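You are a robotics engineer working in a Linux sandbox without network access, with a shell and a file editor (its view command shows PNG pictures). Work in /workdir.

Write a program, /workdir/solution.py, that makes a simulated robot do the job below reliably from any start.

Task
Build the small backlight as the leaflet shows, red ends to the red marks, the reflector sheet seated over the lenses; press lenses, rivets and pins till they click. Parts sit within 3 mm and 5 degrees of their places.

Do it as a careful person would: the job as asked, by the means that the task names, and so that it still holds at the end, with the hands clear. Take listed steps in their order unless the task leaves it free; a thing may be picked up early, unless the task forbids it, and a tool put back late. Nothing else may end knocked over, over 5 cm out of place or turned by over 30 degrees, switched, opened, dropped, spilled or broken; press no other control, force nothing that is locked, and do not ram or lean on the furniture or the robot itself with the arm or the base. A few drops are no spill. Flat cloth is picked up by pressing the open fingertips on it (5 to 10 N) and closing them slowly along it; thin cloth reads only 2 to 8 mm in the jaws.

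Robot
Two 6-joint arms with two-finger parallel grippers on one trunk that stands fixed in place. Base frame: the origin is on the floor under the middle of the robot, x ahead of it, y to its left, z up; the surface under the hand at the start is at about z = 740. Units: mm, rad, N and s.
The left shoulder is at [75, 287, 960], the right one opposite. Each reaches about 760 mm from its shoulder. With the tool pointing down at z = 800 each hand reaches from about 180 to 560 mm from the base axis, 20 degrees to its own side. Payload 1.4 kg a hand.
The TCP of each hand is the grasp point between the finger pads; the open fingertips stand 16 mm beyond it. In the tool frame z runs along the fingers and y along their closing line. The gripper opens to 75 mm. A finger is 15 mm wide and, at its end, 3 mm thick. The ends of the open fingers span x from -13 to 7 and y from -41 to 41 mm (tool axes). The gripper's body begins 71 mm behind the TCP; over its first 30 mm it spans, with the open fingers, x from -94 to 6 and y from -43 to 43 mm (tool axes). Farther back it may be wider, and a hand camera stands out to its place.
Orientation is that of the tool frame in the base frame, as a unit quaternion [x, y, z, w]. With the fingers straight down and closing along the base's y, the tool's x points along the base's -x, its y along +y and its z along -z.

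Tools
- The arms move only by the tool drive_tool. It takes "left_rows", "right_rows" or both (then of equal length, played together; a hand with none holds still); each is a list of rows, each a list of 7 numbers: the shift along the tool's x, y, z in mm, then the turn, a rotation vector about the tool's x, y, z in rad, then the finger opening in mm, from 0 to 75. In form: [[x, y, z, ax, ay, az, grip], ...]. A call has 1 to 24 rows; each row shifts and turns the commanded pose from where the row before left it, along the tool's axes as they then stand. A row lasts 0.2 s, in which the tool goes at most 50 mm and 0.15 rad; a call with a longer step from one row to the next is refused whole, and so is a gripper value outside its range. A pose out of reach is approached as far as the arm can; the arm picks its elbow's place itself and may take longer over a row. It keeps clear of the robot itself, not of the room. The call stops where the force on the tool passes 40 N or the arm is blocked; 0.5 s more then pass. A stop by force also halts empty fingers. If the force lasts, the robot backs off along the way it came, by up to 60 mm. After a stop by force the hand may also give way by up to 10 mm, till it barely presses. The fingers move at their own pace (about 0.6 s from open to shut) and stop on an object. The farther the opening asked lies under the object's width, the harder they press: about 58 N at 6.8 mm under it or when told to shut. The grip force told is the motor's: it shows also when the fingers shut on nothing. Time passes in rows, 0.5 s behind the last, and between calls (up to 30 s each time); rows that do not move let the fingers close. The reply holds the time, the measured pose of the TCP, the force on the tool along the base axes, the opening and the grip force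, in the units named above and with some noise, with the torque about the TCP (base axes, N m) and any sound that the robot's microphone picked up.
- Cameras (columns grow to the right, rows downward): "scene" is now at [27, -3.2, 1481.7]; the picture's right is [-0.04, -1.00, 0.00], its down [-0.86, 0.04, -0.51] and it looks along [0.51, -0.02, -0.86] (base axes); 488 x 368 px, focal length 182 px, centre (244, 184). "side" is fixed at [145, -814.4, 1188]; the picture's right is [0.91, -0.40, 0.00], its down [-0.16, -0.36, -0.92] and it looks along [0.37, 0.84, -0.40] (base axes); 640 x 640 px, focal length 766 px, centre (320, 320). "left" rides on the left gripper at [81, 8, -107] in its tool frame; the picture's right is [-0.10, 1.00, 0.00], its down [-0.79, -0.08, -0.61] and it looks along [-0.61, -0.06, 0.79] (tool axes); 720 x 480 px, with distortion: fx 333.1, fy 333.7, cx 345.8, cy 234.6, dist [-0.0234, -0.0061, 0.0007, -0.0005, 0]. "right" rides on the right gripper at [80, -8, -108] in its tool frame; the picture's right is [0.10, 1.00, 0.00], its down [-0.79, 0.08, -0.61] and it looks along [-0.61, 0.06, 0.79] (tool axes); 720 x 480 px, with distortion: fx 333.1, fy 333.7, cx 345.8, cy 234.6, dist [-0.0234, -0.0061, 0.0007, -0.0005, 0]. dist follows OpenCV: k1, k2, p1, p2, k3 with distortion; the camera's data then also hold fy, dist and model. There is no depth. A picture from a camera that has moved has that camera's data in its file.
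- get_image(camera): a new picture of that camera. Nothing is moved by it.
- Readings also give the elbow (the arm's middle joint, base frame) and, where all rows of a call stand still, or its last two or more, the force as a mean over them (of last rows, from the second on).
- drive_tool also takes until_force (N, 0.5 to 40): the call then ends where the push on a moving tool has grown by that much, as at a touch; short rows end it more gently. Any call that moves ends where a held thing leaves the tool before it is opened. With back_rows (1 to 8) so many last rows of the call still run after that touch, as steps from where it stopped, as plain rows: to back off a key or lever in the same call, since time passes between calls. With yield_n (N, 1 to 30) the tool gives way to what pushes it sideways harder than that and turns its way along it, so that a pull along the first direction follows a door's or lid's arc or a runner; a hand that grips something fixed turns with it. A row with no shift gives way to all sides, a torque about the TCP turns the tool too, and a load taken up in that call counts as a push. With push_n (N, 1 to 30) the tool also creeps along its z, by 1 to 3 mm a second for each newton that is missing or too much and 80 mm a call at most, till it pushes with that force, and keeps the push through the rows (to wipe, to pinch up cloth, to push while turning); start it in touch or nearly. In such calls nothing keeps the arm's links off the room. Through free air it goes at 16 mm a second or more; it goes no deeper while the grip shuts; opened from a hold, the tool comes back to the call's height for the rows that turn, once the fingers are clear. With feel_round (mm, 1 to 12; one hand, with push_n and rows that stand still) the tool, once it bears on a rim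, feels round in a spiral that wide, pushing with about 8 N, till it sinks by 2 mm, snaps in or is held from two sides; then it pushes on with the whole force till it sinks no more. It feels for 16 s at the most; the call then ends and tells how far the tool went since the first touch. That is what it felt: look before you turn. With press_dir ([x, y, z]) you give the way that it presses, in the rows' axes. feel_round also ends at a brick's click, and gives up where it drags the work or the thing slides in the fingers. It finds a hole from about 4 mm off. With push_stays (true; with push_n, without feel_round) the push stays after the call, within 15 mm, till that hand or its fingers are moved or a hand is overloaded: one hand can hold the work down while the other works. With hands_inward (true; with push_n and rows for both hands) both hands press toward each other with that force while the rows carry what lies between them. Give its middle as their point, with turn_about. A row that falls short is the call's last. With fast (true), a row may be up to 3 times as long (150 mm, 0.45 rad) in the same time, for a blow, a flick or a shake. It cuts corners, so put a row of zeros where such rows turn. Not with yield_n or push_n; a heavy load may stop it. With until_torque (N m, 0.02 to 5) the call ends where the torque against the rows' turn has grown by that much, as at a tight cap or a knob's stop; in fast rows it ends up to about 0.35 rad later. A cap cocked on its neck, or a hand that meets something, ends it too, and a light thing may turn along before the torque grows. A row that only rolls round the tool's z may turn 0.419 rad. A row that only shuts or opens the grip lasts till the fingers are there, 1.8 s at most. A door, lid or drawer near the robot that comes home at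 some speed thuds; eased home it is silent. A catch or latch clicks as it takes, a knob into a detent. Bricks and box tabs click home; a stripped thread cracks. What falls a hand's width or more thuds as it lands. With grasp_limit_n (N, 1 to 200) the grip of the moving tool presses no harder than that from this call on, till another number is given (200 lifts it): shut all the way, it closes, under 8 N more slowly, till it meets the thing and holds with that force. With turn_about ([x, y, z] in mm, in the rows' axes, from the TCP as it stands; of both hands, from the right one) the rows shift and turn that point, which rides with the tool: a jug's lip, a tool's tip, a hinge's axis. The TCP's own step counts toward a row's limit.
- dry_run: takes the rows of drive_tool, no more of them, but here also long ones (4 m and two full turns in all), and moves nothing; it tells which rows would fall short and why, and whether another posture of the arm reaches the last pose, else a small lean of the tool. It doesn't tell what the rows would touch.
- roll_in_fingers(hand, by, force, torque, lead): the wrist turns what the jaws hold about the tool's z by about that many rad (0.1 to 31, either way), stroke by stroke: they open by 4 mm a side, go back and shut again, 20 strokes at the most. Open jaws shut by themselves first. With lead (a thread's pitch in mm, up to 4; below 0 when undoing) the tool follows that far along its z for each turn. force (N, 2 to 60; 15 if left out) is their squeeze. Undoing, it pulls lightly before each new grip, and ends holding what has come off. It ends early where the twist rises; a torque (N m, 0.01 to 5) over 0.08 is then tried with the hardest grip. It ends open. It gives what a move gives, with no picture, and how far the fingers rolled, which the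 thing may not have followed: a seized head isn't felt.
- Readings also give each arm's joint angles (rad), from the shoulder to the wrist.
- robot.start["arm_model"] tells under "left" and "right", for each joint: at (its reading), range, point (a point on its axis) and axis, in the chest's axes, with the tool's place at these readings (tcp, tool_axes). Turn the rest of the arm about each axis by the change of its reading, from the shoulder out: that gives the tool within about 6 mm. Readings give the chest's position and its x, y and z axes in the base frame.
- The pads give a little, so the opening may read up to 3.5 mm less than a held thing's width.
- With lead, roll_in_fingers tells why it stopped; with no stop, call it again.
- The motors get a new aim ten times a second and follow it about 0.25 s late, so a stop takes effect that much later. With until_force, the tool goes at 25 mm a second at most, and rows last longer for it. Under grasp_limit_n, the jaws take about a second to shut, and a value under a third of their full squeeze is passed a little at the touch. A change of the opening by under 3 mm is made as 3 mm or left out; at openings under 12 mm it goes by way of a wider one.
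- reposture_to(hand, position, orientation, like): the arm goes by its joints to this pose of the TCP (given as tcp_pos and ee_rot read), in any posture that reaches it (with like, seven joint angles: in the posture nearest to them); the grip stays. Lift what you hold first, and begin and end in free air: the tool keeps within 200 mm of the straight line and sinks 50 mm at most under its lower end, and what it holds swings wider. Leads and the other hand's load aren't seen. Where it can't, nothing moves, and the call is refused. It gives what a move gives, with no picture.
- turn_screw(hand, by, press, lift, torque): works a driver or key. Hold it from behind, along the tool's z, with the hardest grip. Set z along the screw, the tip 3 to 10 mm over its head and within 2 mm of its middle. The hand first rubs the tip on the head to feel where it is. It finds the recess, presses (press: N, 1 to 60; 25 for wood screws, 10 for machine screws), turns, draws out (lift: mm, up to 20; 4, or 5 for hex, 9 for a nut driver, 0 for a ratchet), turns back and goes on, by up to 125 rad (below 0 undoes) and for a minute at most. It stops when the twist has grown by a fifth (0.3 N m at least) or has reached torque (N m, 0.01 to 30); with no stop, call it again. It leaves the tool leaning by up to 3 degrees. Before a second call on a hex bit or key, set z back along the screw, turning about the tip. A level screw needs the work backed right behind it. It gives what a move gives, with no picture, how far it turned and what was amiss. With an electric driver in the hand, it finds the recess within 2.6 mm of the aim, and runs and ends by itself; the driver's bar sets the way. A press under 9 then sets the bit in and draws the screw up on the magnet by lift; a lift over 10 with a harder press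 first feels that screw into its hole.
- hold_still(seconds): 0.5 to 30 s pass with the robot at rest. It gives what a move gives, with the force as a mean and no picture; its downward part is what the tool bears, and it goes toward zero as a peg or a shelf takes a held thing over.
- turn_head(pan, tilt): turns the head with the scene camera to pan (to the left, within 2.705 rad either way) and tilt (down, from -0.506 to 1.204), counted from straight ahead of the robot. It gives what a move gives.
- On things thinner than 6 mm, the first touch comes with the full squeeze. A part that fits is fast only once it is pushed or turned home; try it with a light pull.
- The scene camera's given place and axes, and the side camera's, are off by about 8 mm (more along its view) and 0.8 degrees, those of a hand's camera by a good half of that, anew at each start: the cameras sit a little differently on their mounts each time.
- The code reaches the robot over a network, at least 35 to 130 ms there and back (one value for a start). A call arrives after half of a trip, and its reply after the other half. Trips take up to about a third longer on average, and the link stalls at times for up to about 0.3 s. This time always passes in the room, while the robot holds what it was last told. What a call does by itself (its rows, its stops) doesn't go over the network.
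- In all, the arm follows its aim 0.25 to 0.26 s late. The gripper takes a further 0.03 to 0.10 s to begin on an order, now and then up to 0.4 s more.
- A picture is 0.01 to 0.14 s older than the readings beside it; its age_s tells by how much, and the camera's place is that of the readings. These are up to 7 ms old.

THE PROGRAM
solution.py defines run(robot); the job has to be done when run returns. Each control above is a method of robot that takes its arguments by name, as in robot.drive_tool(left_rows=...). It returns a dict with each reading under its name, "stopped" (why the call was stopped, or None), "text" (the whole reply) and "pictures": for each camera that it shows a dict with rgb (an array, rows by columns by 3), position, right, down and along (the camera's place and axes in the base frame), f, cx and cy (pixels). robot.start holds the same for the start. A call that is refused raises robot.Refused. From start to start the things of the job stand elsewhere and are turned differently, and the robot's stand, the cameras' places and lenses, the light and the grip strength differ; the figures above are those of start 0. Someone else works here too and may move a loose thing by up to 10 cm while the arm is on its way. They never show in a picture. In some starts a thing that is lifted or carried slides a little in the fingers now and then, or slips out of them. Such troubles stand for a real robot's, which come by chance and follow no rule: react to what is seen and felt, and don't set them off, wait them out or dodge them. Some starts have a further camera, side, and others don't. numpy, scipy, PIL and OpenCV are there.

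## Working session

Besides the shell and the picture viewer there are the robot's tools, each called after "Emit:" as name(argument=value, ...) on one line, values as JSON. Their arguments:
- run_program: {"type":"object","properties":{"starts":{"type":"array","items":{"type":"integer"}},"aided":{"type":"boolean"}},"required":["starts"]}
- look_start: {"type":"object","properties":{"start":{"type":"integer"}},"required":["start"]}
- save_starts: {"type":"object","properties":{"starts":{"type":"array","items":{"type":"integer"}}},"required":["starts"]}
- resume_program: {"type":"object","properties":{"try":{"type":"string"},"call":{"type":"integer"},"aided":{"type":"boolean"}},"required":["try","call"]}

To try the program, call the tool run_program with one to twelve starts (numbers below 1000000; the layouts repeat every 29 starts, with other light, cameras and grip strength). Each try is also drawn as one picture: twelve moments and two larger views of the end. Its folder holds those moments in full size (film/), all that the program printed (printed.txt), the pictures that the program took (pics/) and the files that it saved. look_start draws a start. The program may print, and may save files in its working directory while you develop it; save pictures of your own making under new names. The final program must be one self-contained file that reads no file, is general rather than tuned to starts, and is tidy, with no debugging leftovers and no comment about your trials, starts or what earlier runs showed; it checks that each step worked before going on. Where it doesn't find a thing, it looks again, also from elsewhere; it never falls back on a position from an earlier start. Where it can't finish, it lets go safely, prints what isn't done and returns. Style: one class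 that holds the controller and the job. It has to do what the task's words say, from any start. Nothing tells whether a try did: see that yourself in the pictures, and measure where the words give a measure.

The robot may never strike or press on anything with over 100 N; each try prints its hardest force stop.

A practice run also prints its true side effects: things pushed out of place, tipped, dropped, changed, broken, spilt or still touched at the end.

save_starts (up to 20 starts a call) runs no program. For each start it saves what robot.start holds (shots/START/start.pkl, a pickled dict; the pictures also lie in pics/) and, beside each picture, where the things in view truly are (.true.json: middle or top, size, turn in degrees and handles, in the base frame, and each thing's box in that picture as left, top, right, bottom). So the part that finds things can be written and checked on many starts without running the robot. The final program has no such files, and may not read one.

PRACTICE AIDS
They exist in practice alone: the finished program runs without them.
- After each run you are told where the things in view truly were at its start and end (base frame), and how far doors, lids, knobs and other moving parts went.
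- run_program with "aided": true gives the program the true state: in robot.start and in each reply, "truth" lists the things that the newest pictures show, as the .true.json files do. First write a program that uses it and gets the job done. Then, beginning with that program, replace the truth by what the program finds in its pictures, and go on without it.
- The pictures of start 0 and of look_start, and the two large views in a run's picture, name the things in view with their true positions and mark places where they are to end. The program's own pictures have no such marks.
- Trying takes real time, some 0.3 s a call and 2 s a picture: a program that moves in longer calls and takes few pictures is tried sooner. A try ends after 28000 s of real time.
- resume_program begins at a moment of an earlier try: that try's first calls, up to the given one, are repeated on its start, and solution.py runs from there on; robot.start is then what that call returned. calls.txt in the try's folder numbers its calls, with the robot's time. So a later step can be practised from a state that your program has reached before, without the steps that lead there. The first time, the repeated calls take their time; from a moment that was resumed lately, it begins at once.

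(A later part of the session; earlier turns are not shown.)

```bash
cd /workdir && cat src/35_parts* src/40_motion*
```

```text
    # ------------------------------------------------- seeing the round parts

    def outline(self, view, kind, pose):
        """Points along a round part's outline in this view (in its axes), and its outward normals there."""
        angles = np.arange(28) * 2 * np.pi / 28
        rings = np.array([np.c_[r * np.cos(angles), r * np.sin(angles), z + 0 * angles] for r, z in PROFILES[kind]])
        pixels = self.project(view, apply(pose, rings))
        pieces = []
        for k in range(len(rings) - 1):
            solid, flat = np.vstack(rings[k:k + 2]), np.vstack(pixels[k:k + 2])
            hull = cv2.convexHull(flat.astype(np.float32), returnPoints=False)[:, 0]
            hull = np.r_[hull, hull[0]]
            sides = np.diff(flat[hull], axis=0)
            normals = sides[:, ::-1] * [1, -1] / np.maximum(length(sides), 1e-6)[:, None]
            way = np.r_[0, np.cumsum(length(sides))]
            stops = np.arange(0.5, way[-1], max(1.0, np.ptp(pixels, axis=(0, 1)).sum() / 45))
            pieces.append(Record(points=np.array([np.interp(stops, way, c) for c in solid[hull].T]).T,
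                                 normals=normals[np.searchsorted(way, stops) - 1],
                                 walls=normals, limits=(normals * flat[hull[:-1]]).sum(1)))
        points = np.vstack([piece.points for piece in pieces])
        flat = self.project(view, apply(pose, points))
        shown = np.all([(flat @ piece.walls.T - piece.limits).max(1) > -0.15 for piece in pieces], 0)
        shown &= ~np.any(np.tril((length(flat[:, None] - flat) < 0.7) & shown, -1), 1)
        return points[shown], np.vstack([piece.normals for piece in pieces])[shown]

    @staticmethod
    def edge_tensor(view):
        """For each pixel, how clear an edge it lies on, as a vector at twice the edge's angle."""
        if view.edges is None:
            shade = cv2.GaussianBlur(np.log(view.rgb + 25), (0, 0), 0.9)
            across, down = (cv2.Sobel(shade, -1, *order, scale=1 / 8) for order in ((1, 0), (0, 1)))
            tensor = np.dstack([(across * across - down * down).sum(2), 2 * (across * down).sum(2)])
            size = length(tensor) + 1e-9
            view.edges = tensor * (view.free * np.tanh(np.sqrt(size) / 0.12) / size)[..., None]
        return view.edges

    def search_outline(self, view, kind, pose, reach):
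        """The shift in the picture (up to `reach` pixels) at which the outline fits best, and how well (0 to 1)."""
        points, normals = self.outline(view, kind, pose)
        pixels = self.project(view, apply(pose, points))
        span = np.arange(-int(reach), int(reach) + 1)
        shifts = np.stack(np.meshgrid(span, span), -1).reshape(-1, 2)
        doubled = np.c_[normals[:, 0] ** 2 - normals[:, 1] ** 2, 2 * normals.prod(1)]
        moved = shifts[:, None] + pixels
        shown = np.maximum(self.sample(view.free, moved).sum(1), 0.7 * len(points))
        merit = (self.sample(self.edge_tensor(view), moved) * doubled).sum((1, 2)) / shown
        return shifts[merit.argmax()], merit.max()

    def fit_outline(self, view, kind, pose, reach):
        """The points of an outline that lie on edges near its expected place, and their share of it."""
        points, normals = self.outline(view, kind, pose)
        pixels = self.project(view, apply(pose, points)) + self.search_outline(view, kind, pose, reach)[0]
        shade = np.sqrt(view.rgb + 4)
        for tolerance in (1.0, 0.5):
            offsets, steps = self.steps_across(shade, pixels, normals, 2)
            gaps, strength = self.nearest_peaks(offsets, length(steps))
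            found = pixels + gaps[:, None] * normals
            shown = np.minimum(self.sample(view.free, pixels + normals), self.sample(view.free, pixels - normals)) > 0.9
            weights = shown * np.minimum(strength / 0.5, 1) ** 2 / (1 + (gaps / tolerance) ** 2)
            rows = np.c_[normals, np.ones(len(normals))]
            step = np.linalg.solve(rows.T * weights @ rows + np.diag([0.1, 0.1, 2]), rows.T * weights @ gaps)
            pixels = pixels + step[:2]
        fitting = shown & (strength > 0.15) & (np.abs(gaps - rows @ step) < 0.8)
        return Record(points=points[fitting], pixels=found[fitting], normals=normals[fitting],
                      share=fitting.sum() / max(shown.sum(), 0.4 * len(shown)))

    def track_outline(self, view, thing):
        """Looks for a round part where it is expected and learns from it; tells whether it is there."""
        spread = np.sqrt(np.diag(self.forecast(view, thing, [MIDDLE[thing.kind] * UP])[1]).max())
        fit = self.fit_outline(view, thing.kind, self.pose_of(thing), np.clip(4 * spread, 5, 30))
        if fit.share > 0.6:
            self.absorb(view, thing, fit.points, fit.pixels, 0.2 * np.sqrt(len(fit.points)), fit.normals)
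        return fit.share > 0.6

    # ---------------------------------------------------------------- motion

    def drive(self, hand, poses, still=2, **options):
        """Sends the commanded pose along `poses`."""
        arm = self.arms[hand]
        path = [arm.command]
        for pose in poses:
            start = path[-1]
            way, twist = pose[:3, 3] - start[:3, 3], turn_of(inverse(start) @ pose)
            count = int(max(length(way) / 48, length(twist) / 0.147)) + 1
            path += [shift(*(way * k / count)) @ start @ turn(*(twist * k / count)) for k in range(1, count + 1)]
        path += [path[-1]] * still
        for first in range(0, len(path) - 1, 24):
            part = path[first:first + 25]
            steps = [inverse(a) @ b for a, b in zip(part, part[1:])]
            rows = [[float(v) for v in (*step[:3, 3], *turn_of(step), arm.grip)] for step in steps]
            self.read(self.robot.drive_tool(**{hand + "_rows": rows}, **options))
            arm.command = part[-1]
            sounds = str(self.reading.get("heard"))
            if "snap" in sounds or "pop" in sounds:
                self.clicked = sounds.rfind("snap") > sounds.rfind("pop")
            if self.reading["stopped"]:
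                arm.command, arm.landings = self.forward(hand, arm.joints), 0
                raise Setback(self.reading["stopped"])

    def note_landing(self, hand):
        """The arm lands a little off its command, differently each time; this learns the mean of that."""
        arm = self.arms[hand]
        arm.landings += 1
        miss = inverse(arm.command) @ self.forward(hand, arm.joints)
        share = 1 / min(arm.landings, 3)
        arm.command = arm.command @ shift(*share * miss[:3, 3]) @ turn(*share * turn_of(miss))

    def set_grip(self, hand, opening, force=None):
        self.arms[hand].grip = float(opening)
        self.drive(hand, [], still=1, **({"grasp_limit_n": force} if force else {}))

    def sweep(self, hand, start, end):
        """Postures from one to another, a row apart."""
        probe = [self.forward(hand, q) for q in np.linspace(start, end, 7)]
        rows = max(max(length(b[:3, 3] - a[:3, 3]) / 45, length(turn_of(inverse(a) @ b)) / 0.14)
                   for a, b in zip(probe, probe[1:]))
        return list(np.linspace(start, end, int(6 * rows) + 2)[1:])

    def raised(self, hand, joints, heights, floor):
        """This posture, lifted by the shoulder till hand and load clear everything."""
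        arm = self.arms[hand]
        balls = self.hand_balls(hand, arm.grip)
        if arm.held:
            balls = np.vstack([balls, np.pad(apply(self.local_pose(arm.held), self.body(arm.held.kind)), ((0, 0), (0, 1)))])
        for _ in range(8):
            pose = self.tool_pose(hand, joints)
            lowest = (apply(pose, balls[:, :3])[:, 2] - balls[:, 3]).min()
            lack = max(8 - self.clearance(heights, pose, balls), floor - lowest)
            if lack < 0.5:
                break
            angle = min(lack, 40) / length((pose[:3, 3] - SHOULDER[hand])[:2])
            joints = joints - np.array([0, angle, 0, 0, 0, 0])
        return joints

    def travel(self, hand, joints):
        """Goes to a posture over the tops of all things."""
        heights = ndimage.maximum_filter(self.height_map(), 9)
        start, end = self.arms[hand].joints, self.raised(hand, joints, heights, 0)
        way = [self.raised(hand, q, heights, TABLE + CRUISE) for q in [start] + self.sweep(hand, start, end)[:-1]]
        skip = int(np.abs(way[0] - start).max() < 0.01)
        self.drive(hand, [self.forward(hand, q) for q in way[skip:] + [end]])
        self.arms[hand].landings = 0
        self.note_landing(hand)

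    def posture_for(self, hand, pose):
        joints = self.joints_for(hand, pose)
        if np.isnan(joints).any():
            raise Setback(f"out of the {hand} arm's reach")
        return joints

    def move(self, hand, pose, still=2):
        """Commands the tool straight to a pose nearby."""
        self.drive(hand, [self.forward(hand, self.posture_for(hand, pose))], still)

    def go(self, hand, pose, tolerance=(0.5, 0.5, 0.5), tries=1):
        """Moves through free air, and again as long as the fingertips land too far from their place."""
        for attempt in range(tries):
            miss = apply(self.tool_pose(hand), FINGERTIPS) - apply(pose, FINGERTIPS)
            if length(miss / tolerance) < 0.85 + 0.15 * attempt:
                break
            self.move(hand, pose)
            self.note_landing(hand)

    def rise(self, hand, by):
        """Lifts the tool straight up, as far as the arm allows."""
        poses = np.array([shift(z=z) for z in np.linspace(by, 0, 8)]) @ self.tool_pose(hand)
        self.go(hand, poses[np.argmin(np.isnan(self.joints_for(hand, poses)[:, 0]))])

    def hover(self, hand, tool, above):
        """Travels to above a tool pose, high enough for the camera to look down on the spot."""
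        camera = (tool @ self.arms[hand].mount)[2, 3] - apply(tool, FINGERTIPS)[2]
        poses = np.array([shift(z=z) for z in np.linspace(max(above, 95 - camera), above, 5)]) @ tool
        self.make_room_for(hand)
        self.travel(hand, self.posture_for(hand, poses[np.argmin(np.isnan(self.joints_for(hand, poses)[:, 0]))]))

    def take_posture(self, hand, outward, reach, height, lean):
        """Goes to a pose that is given from the shoulder, with angles in degrees."""
        heading = outward * DEG * np.sign(SHOULDER[hand][1])
        place = SHOULDER[hand][:2] + reach * np.array([np.cos(heading), np.sin(heading)])
        joints = self.backward(hand, shift(*place, height) @ pointing_down(heading, lean * DEG))
        if np.abs(joints - self.arms[hand].joints).max() > 0.1:
            self.travel(hand, joints)

    def make_room_for(self, hand):
        for other in HANDS:
            if other != hand:
                self.take_posture(other, *PARKED)

    def aim_at(self, point, distance, hands=HANDS, twist=0, lean=0):
        """Brings a hand's camera to where it sees a point clear of the fingers; tells which hand."""
        heights, offers = np.maximum(ndimage.maximum_filter(self.height_map(), 15) + 15, TABLE + CRUISE), []
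        ways = np.array(list(itertools.product(range(-60, 61, 15), range(-20, 51, 5))))
        for hand in hands:
            arm = self.arms[hand]
            heading = np.arctan2(*(point - SHOULDER[hand])[1::-1])
            sight = shift(*-apply(arm.mount, distance * np.array([0, -0.28, 0.96])))
            tools = np.array([shift(*point) @ pointing_down(heading + a, b) @ sight for a, b in ways * DEG])
            costs = self.efforts(hand, tools, arm.grip, heights) + (length(ways - [twist, lean]) / 20) ** 2
            offers.append((costs.min(), hand, tools[costs.argmin()]))
        cost, hand, tool = min(offers)
        if np.isinf(cost):
            if distance > 400:
                raise Setback("no hand can look there")
            return self.aim_at(point, distance + 50, hands, twist, lean)
        self.make_room_for(hand)
        self.travel(hand, self.joints_for(hand, tool))
        return hand
```

```bash
cd /workdir && cat src/45_plan* src/55_look*
```

```text
    # -------------------------------------------------------------- planning

    def body(self, kind):
        """Points on the surface of a thing, in its own axes."""
        if kind in PROFILES:
            return np.array([(r * np.cos(a), r * np.sin(a), z) for r, z in PROFILES[kind] for a in np.arange(8) * 45 * DEG])
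        grid = np.array(list(itertools.product(np.linspace(-1, 1, 13), np.linspace(-1, 1, 7)))) * HALF_SIZE[kind]
        top = self.relief(kind, *grid.T)
        return np.vstack([np.c_[grid, top], np.c_[grid, top - top.min()]])

    @staticmethod
    def relief(kind, x, y):
        """The height of a large thing's top, in its own axes."""
        wall = np.maximum(np.abs(x) - 141, np.abs(y) - 66) * 0.82
        if kind == "board":
            bars = (np.abs(np.abs(x) - 85) < 7) & (y > 11)
            posts = np.any([np.hypot(x - a, y - b) < 8 for a, b, _ in LENS_POSTS], 0)
            return BOARD_TOP + 10 * bars + 9 * posts
        return {"pan": np.clip(PAN_FLOOR + wall, PAN_FLOOR + 3 * (np.abs(np.abs(y) - 32) > 20), PAN_RIM),
                "sheet": np.clip(wall, 0, 27), "strip": np.full(x.shape, 3.0)}[kind]

    def height_map(self, without=()):
        heights = self.fixtures.copy()
        for thing in self.things:
            if thing.hand or any(thing is other for other in without):
                continue
            pose = self.pose_of(thing)
            reach = int((30 if thing.kind in PROFILES else 220) / MAP_CELL)
            middle = np.clip((pose[:2, 3] - MAP_CORNER) // MAP_CELL, reach, np.array(MAP_SHAPE) - reach).astype(int)
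            window = tuple(slice(m - reach, m + reach) for m in middle)
            cells = MAP_CELLS[window]
            if thing.kind in PROFILES:
                slant = length(pose[:2, 2])
                axis = apply(pose, PROFILES[thing.kind][:, 1:] * UP)
                top = np.max([(length(cells - point[:2]) < radius + 2.5 + 3 * slant) * (point[2] + radius * slant)
                              for point, radius in zip(axis, PROFILES[thing.kind][:, 0])], 0)
            else:
                local = (cells - pose[:2, 3]) @ pose[:2, :2]
                top = (np.all(np.abs(local) < np.add(HALF_SIZE[thing.kind], 2), -1)
                       * (pose[2, 3] + self.relief(thing.kind, local[..., 0], local[..., 1])))
            heights[window] = np.maximum(heights[window], top)
        return heights

    @staticmethod
    def on_map(grid, points):
        cells = np.clip((points[..., :2] - MAP_CORNER) / MAP_CELL, 0, np.array(MAP_SHAPE) - 1).astype(int)
        return grid[cells[..., 0], cells[..., 1]]

    def hand_balls(self, hand, opening):
        finger = FINGER_BALLS + [0, opening / 2, 0, 0]
        camera = np.c_[apply(self.arms[hand].mount, CAMERA_BALLS[:, :3]), CAMERA_BALLS[:, 3]]
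        return np.vstack([finger, finger * [1, -1, 1, 1], HAND_BALLS, camera])

    def clearance(self, heights, poses, balls):
        points = apply(poses, balls[:, :3])
        return (points[..., 2] - balls[:, 3] - self.on_map(heights, points)).min(-1)

    @staticmethod
    def side_grasp(lean, low, roll=0, ahead=None):
        """The tool round a part that stands on its origin, the fingers' lowest corner at height `low`."""
        corner = np.array([5.0 if lean >= 0 else -6.1, 0, 16])
        if ahead is None:
            ahead = -corner[0] * max(1 - abs(lean) / (45 if lean >= 0 else 30), -0.3)
        return (shift(ahead, 0, low + 2.5) @ turn(x=roll * DEG) @ shift(z=-2.5)
                @ pointing_down(0, lean * DEG) @ shift(*-corner))

    def grasps(self, part):
        """Ways to hold a part: the tool in the part's axes, a price, and whether the part can be fitted so."""
        low = HANDLING[part.kind].low
        if part.kind == "strip":
            ways = [(shift(x) @ turn(z=heading) @ self.side_grasp(lean, height),
                     (lean / 40) ** 2 + abs(x) / 50 + 4 * (height > 0), True)
                    for x in (-60, -15, 15, 60) for heading in (0, np.pi) for lean in range(-25, 51, 5)
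                    for height in (low, 0.2)]
        elif part.kind == "sheet":
            walls = [shift(x, -99, 27) @ turn(z=np.pi / 2) for x in (-80, -40, 0, 40, 80)] + [shift(-174, 0, 27)]
            ways = [(wall @ pointing_down(0, 50.6 * DEG) @ turn(z=side * np.pi / 2) @ shift(z=SHEET_BITE)
                     @ turn(y=swing * DEG) @ shift(z=-16), (swing / 30) ** 2 + length(wall[:2, 3]) / 40, True)
                    for wall in walls for side in (-1, 1) for swing in range(-30, 46, 15)]
        else:
            ways = [(self.side_grasp(lean, low), ((lean - 8) / 30) ** 2, True) for lean in range(-28, 57, 4)]
        if part.kind in ("rivet", "pin") and self.is_upright(part):
            ways += [(self.side_grasp(lean, low, roll), 4 + abs(roll) / 10, False)
                     for lean in range(48, 81, 4) for roll in (-40, -30, -20, -10, 10, 20, 30, 40)]
        elif part.kind in ("rivet", "pin"):
            ways += [(self.side_grasp(lean, 10, ahead=-2.5 * np.sign(lean) * (lean < 0)), 3, True)
                     for lean in (-42, -40, -38, -36, 54, 56, 58, 60)]
            ways += [(shift(z=MIDDLE[part.kind]) @ pointing_down(0, lean * DEG) @ shift(z=-13.5), 2, False)
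                     for lean in range(60, 311, 10)]
        if part.hand:
            ways.append((inverse(self.local_pose(part)), 0, not part.badly_held))
        return Record(**dict(zip(("poses", "prices", "final"), map(np.array, zip(*ways)))))

    def is_upright(self, part):
        return self.pose_of(part)[2, 2] > 0.9

    @staticmethod
    def symmetries(kind):
        count = {"strip": 1, "sheet": 2}.get(kind, 36)
        return np.array([turn(z=2 * np.pi * k / count) for k in range(count)])

    def efforts(self, hand, tools, opening, heights):
        """How awkward each of these tool poses is; infinite if out of reach or in collision."""
        joints = self.joints_for(hand, tools)
        able = ~np.isnan(joints[..., 0] + self.joints_for(hand, shift(z=40) @ tools)[..., 0])
        joints = joints[able]
        balls = self.hand_balls(hand, opening)
        room = self.clearance(heights, tools[able], balls[balls[:, 3] >= 2])
        tight = np.minimum(joints - JOINT_LOW - [0, 0, 0.1, 0, 0, 0], JOINT_HIGH - joints)
        effort = (np.sum(np.exp(-tight / [0.1, 0.1, 0.2, 0.1, 0.1, 0.1]), 1) * 6 + 4 * np.exp(-np.abs(room) / 4)
                  + 0.3 * joints[:, 5] ** 2)
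        clear = (self.clearance(heights, tools[able], balls) > -0.1) & (tight.min(1) > 0.03)
        efforts = np.full(able.shape, np.inf)
        efforts[able] = np.where(clear, effort, np.inf)
        return efforts

    def rate(self, stop, kind, grasps, heights, slack=0):
        """Adds to a stop, for each hand and grasp, the best turn of the part about its axis and the cost."""
        turns, way = self.symmetries(kind), HANDLING[kind]
        tools = shift(z=stop.drop + slack) @ self.pose_of(stop.parent) @ stop.pose @ turns[:, None] @ grasps.poses
        efforts = np.array([self.efforts(hand, tools, way.loose if stop.seat else way.around, heights)
                            for hand in HANDS])
        stop.turns, stop.costs = turns[efforts.argmin(1)], efforts.min(1) + grasps.prices / 2
        if stop.seat:
            stop.costs[:, ~grasps.final] = np.inf
        return stop

    def plan(self, part, seat, relays=True):
        """The next carry that brings a part to a seat, if need be by way of resting places."""
        heights, grasps, slack = self.height_map(without=[part]), self.grasps(part), 3 * bool(part.hand)
        here = self.rate(Record(parent=None, pose=self.pose_of(part), seat=None, drop=0), part.kind, grasps, heights)
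        if part.hand:
            here.costs[:], here.turns[:] = np.inf, np.eye(4)
            here.costs[HANDS.index(part.hand), -1] = 0
        stops = [self.rate(self.stop_at_seat(part.kind, seat), part.kind, grasps, heights, slack)]
        if relays and (here.costs + stops[0].costs).min() > RELAY_COST + 3:
            stops += [self.rate(Record(parent=None, pose=pose, seat=None, drop=2.5 * (part.kind in MARKS)),
                                part.kind, grasps, heights, slack) for pose in self.resting_places(part, heights)]
        costs = np.array([stop.costs for stop in stops])
        onward = np.where(np.arange(len(stops)) == 0, 0, 1000.0 if part.hand else np.inf)[:, None, None]
        for _ in range(3):
            relayed = (costs + (costs + onward).min(0)).min((1, 2), keepdims=True) + RELAY_COST
            onward = np.minimum(onward, relayed)
        total = here.costs + costs + onward
        stop, hand, grasp = np.unravel_index(total.argmin(), total.shape)
        return Record(part=part, cost=total.min(), hand=HANDS[hand], stop=stops[stop],
                      grasp=here.turns[hand, grasp] @ grasps.poses[grasp],
                      end=stops[stop].pose @ stops[stop].turns[hand, grasp] @ inverse(here.turns[hand, grasp]))

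    def stop_at_seat(self, kind, seat):
        parent, pose = self.pan, shift(*seat)
        if kind == "lens":
            parent = next(strip for strip in self.all_of("strip") if strip.seat and strip.seat[1] == seat[1])
            pose = shift(*np.subtract(seat, parent.seat))
        return Record(parent=parent, pose=pose, seat=seat, drop=HANDLING[kind].drop)

    def footprint(self, thing, margin=0):
        pose = self.pose_of(thing)
        return np.all(np.abs((MAP_CELLS - pose[:2, 3]) @ pose[:2, :2]) < np.add(HALF_SIZE[thing.kind], margin), -1)

    @staticmethod
    def spread_out(usable, apart):
        """Usable points of the map within easy reach, at least so far apart."""
        reach = np.min([length(MAP_CELLS - SHOULDER[hand][:2]) for hand in HANDS], 0)
        points, chosen = MAP_CELLS[usable & (reach > 220) & (reach < 600)], []
        while len(points):
            chosen.append(points[length(points - [330, 0]).argmin()])
            points = points[length(points - chosen[-1]) > apart]
        return chosen

    def resting_places(self, part, heights):
        """Poses in which a part can be put down for a while."""
        ground = ndimage.minimum_filter(self.table, 31) & ~self.footprint(self.pan)
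        if part.kind in MARKS:
            poses = []
            for heading in np.arange(0, 180, 30) * DEG:
                offsets = np.moveaxis(np.mgrid[-110:111, -110:111], 0, -1) * MAP_CELL @ turn(z=heading)[:2, :2]
                shape = np.all(np.abs(offsets) < np.add(HALF_SIZE[part.kind], 12), -1).astype(np.float32)
                blocked = cv2.filter2D((~self.table | (heights > TABLE)).astype(np.float32), -1, shape)
                poses += [shift(*point, TABLE) @ turn(z=heading + flip) for point in self.spread_out(blocked < 0.5, 80)[:5]
                          for flip in (0, np.pi)[:3 - len(self.symmetries(part.kind))]]
            return poses
        for sheet in self.all_of("sheet"):
            ground &= ~self.footprint(sheet)
        level = ndimage.maximum_filter(heights, 27) - ndimage.minimum_filter(heights, 11) < 0.5
        feet = [shift(*point, self.on_map(heights, point)) for point in self.spread_out(ground & level, 55)[:40]]
        if self.is_upright(part):
            return feet
        roomy = ground & (ndimage.maximum_filter(heights, 41) < TABLE + 0.5)
        return feet + [shift(*point, TABLE + 7) @ turn(z=heading * DEG) @ turn(y=np.pi / 2) @ shift(z=-MIDDLE[part.kind])
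                       for point in self.spread_out(roomy, 130)[:5] for heading in range(0, 360, 45)]

    # --------------------------------------------------------------- looking

    def track(self, view, thing, least=3):
        return self.track_outline(view, thing) if thing.kind in PROFILES else self.track_marks(view, thing, least)

    def is_landmark(self, view, thing):
        if thing.hand or (thing.seat and thing.kind != "strip") or not thing.examined:
            return False
        if thing.kind in MARKS:
            return True
        pixels = self.project(view, apply(self.pose_of(thing), self.body(thing.kind)))
        return self.sample(view.free, pixels).min() > 0.9 and np.ptp(pixels[:, 0]) > 15

    def look(self, hand, wanted=None, least=3):
        """Takes a picture and learns from the known things in it; notes on `wanted` whether it was seen."""
        view = self.photo(hand)
        for thing in self.things:
            if thing is not wanted and self.is_landmark(view, thing):
                self.track(view, thing)
        if wanted:
            wanted.seen = self.track(view, wanted, least)
        if wanted and not wanted.seen:
            covariance = self.covariance.copy()
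            self.loosen(wanted, 3 * ON_THE_LEVEL)
            wanted.seen = self.track(view, wanted, max(least, 4))
            self.covariance = self.covariance if wanted.seen else covariance
        return view

    def calibrate_camera(self, hand):
        view = optics_of(self.robot.start["pictures"][hand])
        view.hand, view.opening = hand, self.arms[hand].width
        for outward in (-30, 0, -15, None):
            if self.calibrate_mount([view]):
                return
            if outward is None:
                raise Setback(f"the {hand} camera does not see its fingers")
            self.make_room_for(hand)
            self.take_posture(hand, outward, 330, 900, -10)
            view = self.photo(hand)

    def inspect(self, thing, hands=HANDS):
        """Makes sure of a thing by a look from above; tells whether that worked."""
        least = 4 if thing.seat else {"pan": 6, "board": 7, "sheet": 12}.get(thing.kind, 5)
        middle = MARKS[thing.kind][:, :3].mean(0) if thing.kind in MARKS else MIDDLE[thing.kind] * UP
        for distance, twist, lean in ((250, 0, 15), (220, 40, 5), (300, -30, 15)):
            hand = self.aim_at(apply(self.pose_of(thing), middle), distance, hands, twist, lean)
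            self.look(hand, thing, least - (thing.examined or twist < 0))
            if thing.seen:
                break
        thing.examined = thing.seen
        return thing.seen

    def find_large(self, thing, view):
        """Finds a large thing anew, beginning with this overview."""
        for pan in (0.5, -0.2, None):
            others = [self.pose_of(other) for other in self.all_of(thing.kind) if other is not thing]
            covered = thing is self.pan and any(sheet.seat for sheet in self.all_of("sheet"))
            for pose in self.locate(view, "sheet" if covered else thing.kind):
                if all(length((pose - other)[:2, 3]) > 20 for other in others):
                    self.lay_down(thing, pose)
                    if self.inspect(thing):
                        return pose
            if pan is None:
                raise Setback(f"the {thing.kind} is not to be found")
            self.read(self.robot.turn_head(pan=pan, tilt=1.0))
            view = self.overview()

    def lay_down(self, thing, pose):
        """Notes that a large thing lies about there, on whatever is under it."""
        above = [other for other in self.things if other.kind in PROFILES or any(k is thing for k in self.chain(other))]
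        points = apply(pose, self.body(thing.kind) * [0.8, 0.6, 1])
        ground = self.on_map(self.height_map(without=above) - self.fixtures, points) + TABLE - points[:, 2]
        height = max(ground.max(), 0) * (thing.kind in HANDLING)
        self.put(thing, shift(z=0.7 * height) @ pose, np.array([20, 20, 0, 0, 0, 7]) + 0.6 * height * ANY_WAY)
        thing.examined, thing.seat = False, None

    def learn_arm(self, hand):
        """Looks at the nearest large things in several postures, which shows the filter the arm's errors."""
        things = sorted(self.all_of("pan", "board", "sheet"),
                        key=lambda thing: length(self.pose_of(thing)[:3, 3] - SHOULDER[hand]))
        for k, distance, twist, lean in ((0, 200, 50, 0), (0, 220, -50, 0), (0, 180, 0, 35), (1, 220, 0, 25)):
            self.aim_at(self.pose_of(things[k])[:3, 3], distance, [hand], twist, lean)
            self.look(hand)

    def lacking(self):
        return [kind for kind in PROFILES if len(self.all_of(kind)) < len(SEATS[kind])]

    def is_vacant(self, point):
        return all(length((apply(self.pose_of(part), MIDDLE[part.kind] * UP) - point)[:2]) > 12
                   for part in self.all_of(*PROFILES))

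    def sightings(self, views, around, within):
        """What looks like round parts that aren't known yet, in the first of these views and near a point."""
        view, ground = views[0], self.ground_map()
        plain = tuple(MARKS) if self.setbacks else ("board",)
        allowed = 1 - self.cover(view, [thing for thing in self.things if thing.kind not in plain], 1)
        for pixel, black in self.blobs(view, allowed):
            foot = self.foot_under(view, pixel, ground)
            sight = view.camera[:3, 3] - foot
            kinds = [kind for kind in self.lacking() if (kind == "rivet") == black]
            if kinds and length((foot - around)[:2]) < within and sight[2] > 0.4 * length(sight):
                found = self.best_posture(views, kinds, pixel, ground)
                if found.merit > 0.55 and self.is_vacant(found.middle):
                    yield found

    def examine(self, point):
        """Looks at a spot from two sides and takes note of the round parts there."""
        hand = self.aim_at(point, 210, twist=-35)
        views = [self.look(hand), self.look(self.aim_at(point, 210, [hand], twist=35))]
        for found in itertools.chain(self.sightings(views, point, 80), self.sightings(views[::-1], point, 80)):
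            part = self.add_thing(found.kind, found.pose, 3 * ON_THE_LEVEL)
            for view in views:
                self.turn_to(view)
                part.examined |= self.track_outline(view, part)
            if not part.examined:
                self.forget(part)

    def search(self, kinds):
        """Looks over the table till all parts of these kinds are known, each round closer than the last."""
        reach = np.min([length(MAP_CELLS - SHOULDER[hand][:2]) for hand in HANDS], 0)
        for distance, twist, apart in ((380, 0, 260), (280, 30, 170)):
            points, examined = MAP_CELLS[ndimage.minimum_filter(self.table, 80) & (reach < 660)], []
            while len(points) and set(kinds) & set(self.lacking()):
                point = np.r_[points[length(points - self.last_loss).argmin()], TABLE]
                points = points[length(points - point[:2]) > apart]
                view = self.look(self.aim_at(point, distance, twist=twist, lean=10))
                for hint in sorted(self.sightings([view], point, 350), key=lambda hint: -hint.merit):
                    known = [self.pose_of(part)[:3, 3] for part in self.all_of(hint.kind)]
                    if hint.kind in self.lacking() and all(length((hint.middle - spot)[:2]) > 20 for spot in examined + known):
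                        self.examine(hint.middle)
                        examined.append(hint.middle)

    def survey(self):
        """Finds all things of the job."""
        for hand in HANDS:
            self.calibrate_camera(hand)
            self.arms[hand].grip = 20.0
        view = self.overview()
        for kind in ("pan", "sheet", "board"):
            self.add_thing(kind, (self.locate(view, kind) + [np.eye(4)])[0], ANY_WAY)
        self.pan, sheet, board = self.things
        self.map_fixtures(view)
        rough = self.find_large(self.pan, view)
        self.head_error = shift(*(self.pose_of(self.pan) - rough)[:2, 3])
        view.camera = self.head_error @ view.camera
        self.find_large(sheet, view)
        self.learn_arm("left")
        self.find_large(board, view)
        self.map_fixtures(view)
        for kind, places in (("strip", STRIP_RESTS), ("lens", LENS_POSTS)):
            for place in places:
                self.add_thing(kind, shift(*place), 0.3 * ON_THE_LEVEL, board).examined = True
        self.learn_arm("right")
        self.search(list(PROFILES))
```

```bash
cd /workdir && cat src/60_job* src/70_run* tmp/t_full.py build.py ed.py
```

```text
    # -------------------------------------------------------------- handling

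    def approach(self, hand, target, tool, above):
        """Comes to hover over the pose that `tool()` gives, and makes sure that the target is there."""
        self.hover(hand, tool(), above)
        view = self.look(hand, target)
        if target is None or target.seen:
            return view
        if not self.inspect(target, [hand]):
            raise Setback(f"the {target.kind} is not where it was")
        self.hover(hand, tool(), above)
        return self.look(hand)

    def pick(self, carry):
        hand, part = carry.hand, carry.part
        arm, way = self.arms[hand], HANDLING[part.kind]
        pinch = part.kind == "sheet"

        def tool(back=0.0):
            return self.pose_of(part) @ carry.grasp @ shift(z=-back * pinch)

        arm.grip = way.around
        self.approach(hand, part, lambda: tool(30), 15 if pinch else 35)
        self.go(hand, shift(z=2.5 * (not pinch)) @ tool(20))
        self.look(hand, part)
        self.go(hand, tool(), (1, 1, 0.5 if way.low < 1 or not self.is_upright(part) else 1), 6)
        self.set_grip(hand, 0, way.squeeze)
        if abs(arm.width - way.width) > 2.5:
            self.set_grip(hand, way.around)
            part.examined = False
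            raise Setback(f"the {part.kind} did not come into the jaws")
        off = inverse(self.tool_pose(hand)) @ tool()
        x, _, z = apply(off, FINGERTIPS)
        in_hand = shift(x, 0, z) @ turn(y=turn_of(off)[1]) @ shift(*-FINGERTIPS) @ inverse(carry.grasp)
        self.put(part, in_hand, 0.2 * IN_THE_JAWS, hand=hand)
        arm.held, part.badly_held, part.seat = part, False, None
        self.rise(hand, 40)

    def check_load(self, view):
        """Sees whether the part has slid in the fingers, and fails if it is gone."""
        arm = self.arms[view.hand]
        part = arm.held
        if abs(arm.width - HANDLING[part.kind].width) > 2.5:
            raise Setback(f"the {part.kind} has slipped")
        if part.kind != "lens":
            self.loosen(part, 1.5 * IN_THE_JAWS)
            self.track(view, part, 2)

    def deliver(self, carry):
        hand, part, stop = carry.hand, carry.part, carry.stop
        way = HANDLING[part.kind]

        def tool(height, aside=(0, 0)):
            return shift(*aside, height) @ self.pose_of(stop.parent) @ carry.end @ inverse(self.local_pose(part))

        above = way.above if stop.seat else stop.drop + 3
        self.check_load(self.approach(hand, self.pan if stop.seat else None, lambda: tool(above), 30))
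        self.go(hand, tool(above + 2))
        self.check_load(self.look(hand))
        if stop.seat and way.push:
            self.press_home(hand, tool)
        else:
            self.go(hand, tool(above), (0.7, 0.7, 3), 3 * bool(stop.seat))
            self.go(hand, tool(stop.drop + 0.5))
            self.move(hand, tool(stop.drop - 2))
        self.let_go(hand, carry.end, stop.parent)
        part.seat = stop.seat
        if stop.seat and part.kind in MARKS:
            self.check_seat(part)
        elif stop.seat and not self.clicked:
            part.seat = None
            raise Setback(f"the {part.kind} has come off again")

    def press_home(self, hand, tool):
        """Presses the held part into its seat. After a miss it tries where the seat most likely still is."""
        arm = self.arms[hand]
        part, way = arm.held, HANDLING[arm.held.kind]

        def off_seat():
            return apply(self.tool_pose(hand), FINGERTIPS) - apply(tool(0), FINGERTIPS)

        def is_home():
            return self.clicked if part.kind in PROFILES else off_seat()[2] < 4.5

        offsets = np.moveaxis(np.mgrid[-20:21, -20:21], 0, -1) / 4
        belief = np.exp(-0.5 * (length(offsets) / 1.3) ** 2 - 0.5 * (offsets @ tool(0)[:2, 1] / 0.9) ** 2)
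        self.clicked = False
        for attempt in range(6):
            aim = offsets.reshape(-1, 2)[ndimage.gaussian_filter(belief, 2.5).argmax()]
            self.go(hand, tool(way.above, aim), (0.7, 0.7, 2), 3)
            if attempt % 2:
                self.loosen(self.pan, 0.5 * ON_THE_LEVEL)
                self.check_load(self.look(hand))
            unloaded, height = arm.force[2], way.above - 4
            self.go(hand, tool(height, aim), (0.5, 0.5, 3), 3)
            landed = off_seat()[:2]
            while not is_home() and arm.force[2] - unloaded < way.push and height > -40:
                height -= np.clip((way.push - 2 - arm.force[2] + unloaded) / 2.4, 3, 6.5)
                self.move(hand, tool(height, aim))
            if is_home() and height < -6:
                self.move(hand, tool(height / 2, aim), still=0)
            if is_home():
                self.loosen(self.pan, 0.3 * ON_THE_LEVEL)
                return
            belief *= 1 - 0.85 * np.exp(-0.5 * (length(offsets - landed) / 0.8) ** 2)
        part.badly_held = True
        raise Setback(f"the {part.kind} did not go home")

    def let_go(self, hand, pose, parent):
        arm = self.arms[hand]
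        part = arm.held
        self.set_grip(hand, HANDLING[part.kind].loose)
        arm.held = None
        self.put(part, pose, ON_THE_LEVEL, parent)
        if part.kind == "sheet":
            self.go(hand, self.tool_pose(hand) @ shift(z=-30))
        self.rise(hand, 35)

    def check_seat(self, part):
        """Measures whether a strip or the sheet lies flat in its seat."""
        self.loosen(part, np.array([2, 2, 3, 3 * (part.kind == "sheet"), 3, 2]))
        seen = self.inspect(part)
        corners = self.body(part.kind)
        off = np.abs(apply(self.local_pose(part), corners) - apply(part.rest, corners)).max(0)
        if not seen or np.any(off > (2.5, 2.5, 3)):
            part.seat, part.examined = None, seen
            raise Setback(f"the {part.kind} is not in its seat")
        self.put(part, part.rest, 0.5 * ON_THE_LEVEL, self.pan)

    def withdraw(self):
        """Gets the hands clear after a setback, and notes what they have lost."""
        for hand, arm in self.arms.items():
            part = arm.held
            lost = "left the tool" in str(self.reading["stopped"])
            if apply(self.tool_pose(hand), FINGERTIPS)[2] < TABLE + CRUISE:
                self.rise(hand, 35)
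            if part:
                self.drive(hand, [], still=3)
            if part and (lost or abs(arm.width - HANDLING[part.kind].width) > 2.5):
                arm.held, part.examined = None, False
                self.put(part, shift(*self.pose_of(part)[:2, 3], TABLE), ON_THE_LEVEL)
                self.set_grip(hand, 20)
        for part in self.all_of(*PROFILES):
            if not part.examined:
                self.last_loss = self.pose_of(part)[:2, 3]
                self.forget(part)

    def take_stock(self):
        """Finds again the large things that are not where they were."""
        view = self.overview()
        for thing in self.all_of(*MARKS):
            if thing.hand or thing.seat:
                continue
            moved = all(length((pose - self.pose_of(thing))[:2, 3]) > 25 for pose in self.locate(view, thing.kind))
            if (moved or not thing.examined) and not (thing.examined and self.inspect(thing)):
                self.find_large(thing, view)

    # --------------------------------------------------------------- the job

    def free_seats(self, kind):
        return [seat for seat in SEATS[kind] if all(part.seat != seat for part in self.all_of(kind))]

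    def next_pair(self, kind):
        """The free seat that is the hardest to reach, and the part that is best brought there."""
        seat = max(self.free_seats(kind), key=lambda seat: min(
            length(apply(self.pose_of(self.pan), seat) - SHOULDER[hand]) for hand in HANDS))
        loose = [part for part in self.all_of(kind) if not part.seat]
        if not loose:
            raise Setback(f"a {kind} is not to be found")
        return seat, min(loose, key=lambda part: (not part.hand, part.failures // 2, self.plan(part, seat, False).cost))

    def fit_one(self, kind):
        """Brings one part of a kind to its seat."""
        if kind in self.lacking() and not any(arm.held for arm in self.arms.values()):
            self.search([kind])
        seat, part = self.next_pair(kind)
        part.failures += 1
        for _ in range(5):
            carry = self.plan(part, seat)
            if np.isinf(carry.cost):
                raise Setback(f"no hand can bring a {kind} to its place")
            if not part.hand:
                self.pick(carry)
            self.deliver(carry)
            if part.seat:
                return
        raise Setback(f"a {kind} does not get to its place")

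    def build(self):
        self.survey()
        upset = False
        for kind in HANDLING:
            while self.free_seats(kind):
                try:
                    if upset:
                        self.withdraw()
                        self.take_stock()
                    self.fit_one(kind)
                    upset = False
                except (Setback, self.robot.Refused) as setback:
                    print("Setback:", setback)
                    upset, self.setbacks = True, self.setbacks + 1
                    if self.setbacks > MOST_SETBACKS:
                        raise
        self.make_room_for(None)

    def give_up(self):
        """Puts down what the hands hold and takes them out of the way."""
        for hand, arm in self.arms.items():
            try:
                if arm.held:
                    arm.held.badly_held = True
                    self.deliver(self.plan(arm.held, SEATS[arm.held.kind][0]))
                self.take_posture(hand, *PARKED)
            except (Setback, self.robot.Refused) as setback:
                print(f"The {hand} hand could not finish clearing up:", setback)
                self.set_grip(hand, 30)


def run(robot):
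    builder = BacklightBuilder(robot)
    try:
        builder.build()
        print("The backlight is built.")
    except (Setback, robot.Refused) as setback:
        builder.give_up()
        print(f"Stopped because {setback}. Not fitted:",
              ", ".join(f"{len(builder.free_seats(kind))} x {kind}" for kind in HANDLING if builder.free_seats(kind)))
_run=run
def run(robot):
    global MOST_SETBACKS
    MOST_SETBACKS=4
    r=Spy(robot); trace(r,NAMES)
    try: _run(r)
    except Exception: r.say(traceback.format_exc()); print(traceback.format_exc())
    r.save()
import glob,sys
s=''.join(open(f).read() for f in sorted(glob.glob('/workdir/src/*.py')))
open('/workdir/core.py','w').write(s)
if len(sys.argv)>1:
    s+='\n'+open('/workdir/devlib.py').read()+'\n'+open(sys.argv[1]).read()
open('/workdir/solution.py','w').write(s)
def sub(p,a,b,n=1):
    p=__import__('glob').glob('/workdir/src/'+p+'*')[0]; s=open(p).read(); assert a in s,(p,a); open(p,'w').write(s.replace(a,b) if n==0 else s.replace(a,b,n))
def cut(p,a,b,new):
    p=__import__('glob').glob('/workdir/src/'+p+'*')[0]; s=open(p).read(); i=s.index(a); j=s.index(b,i) if b else len(s); open(p,'w').write(s[:i]+new+s[j:])
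```

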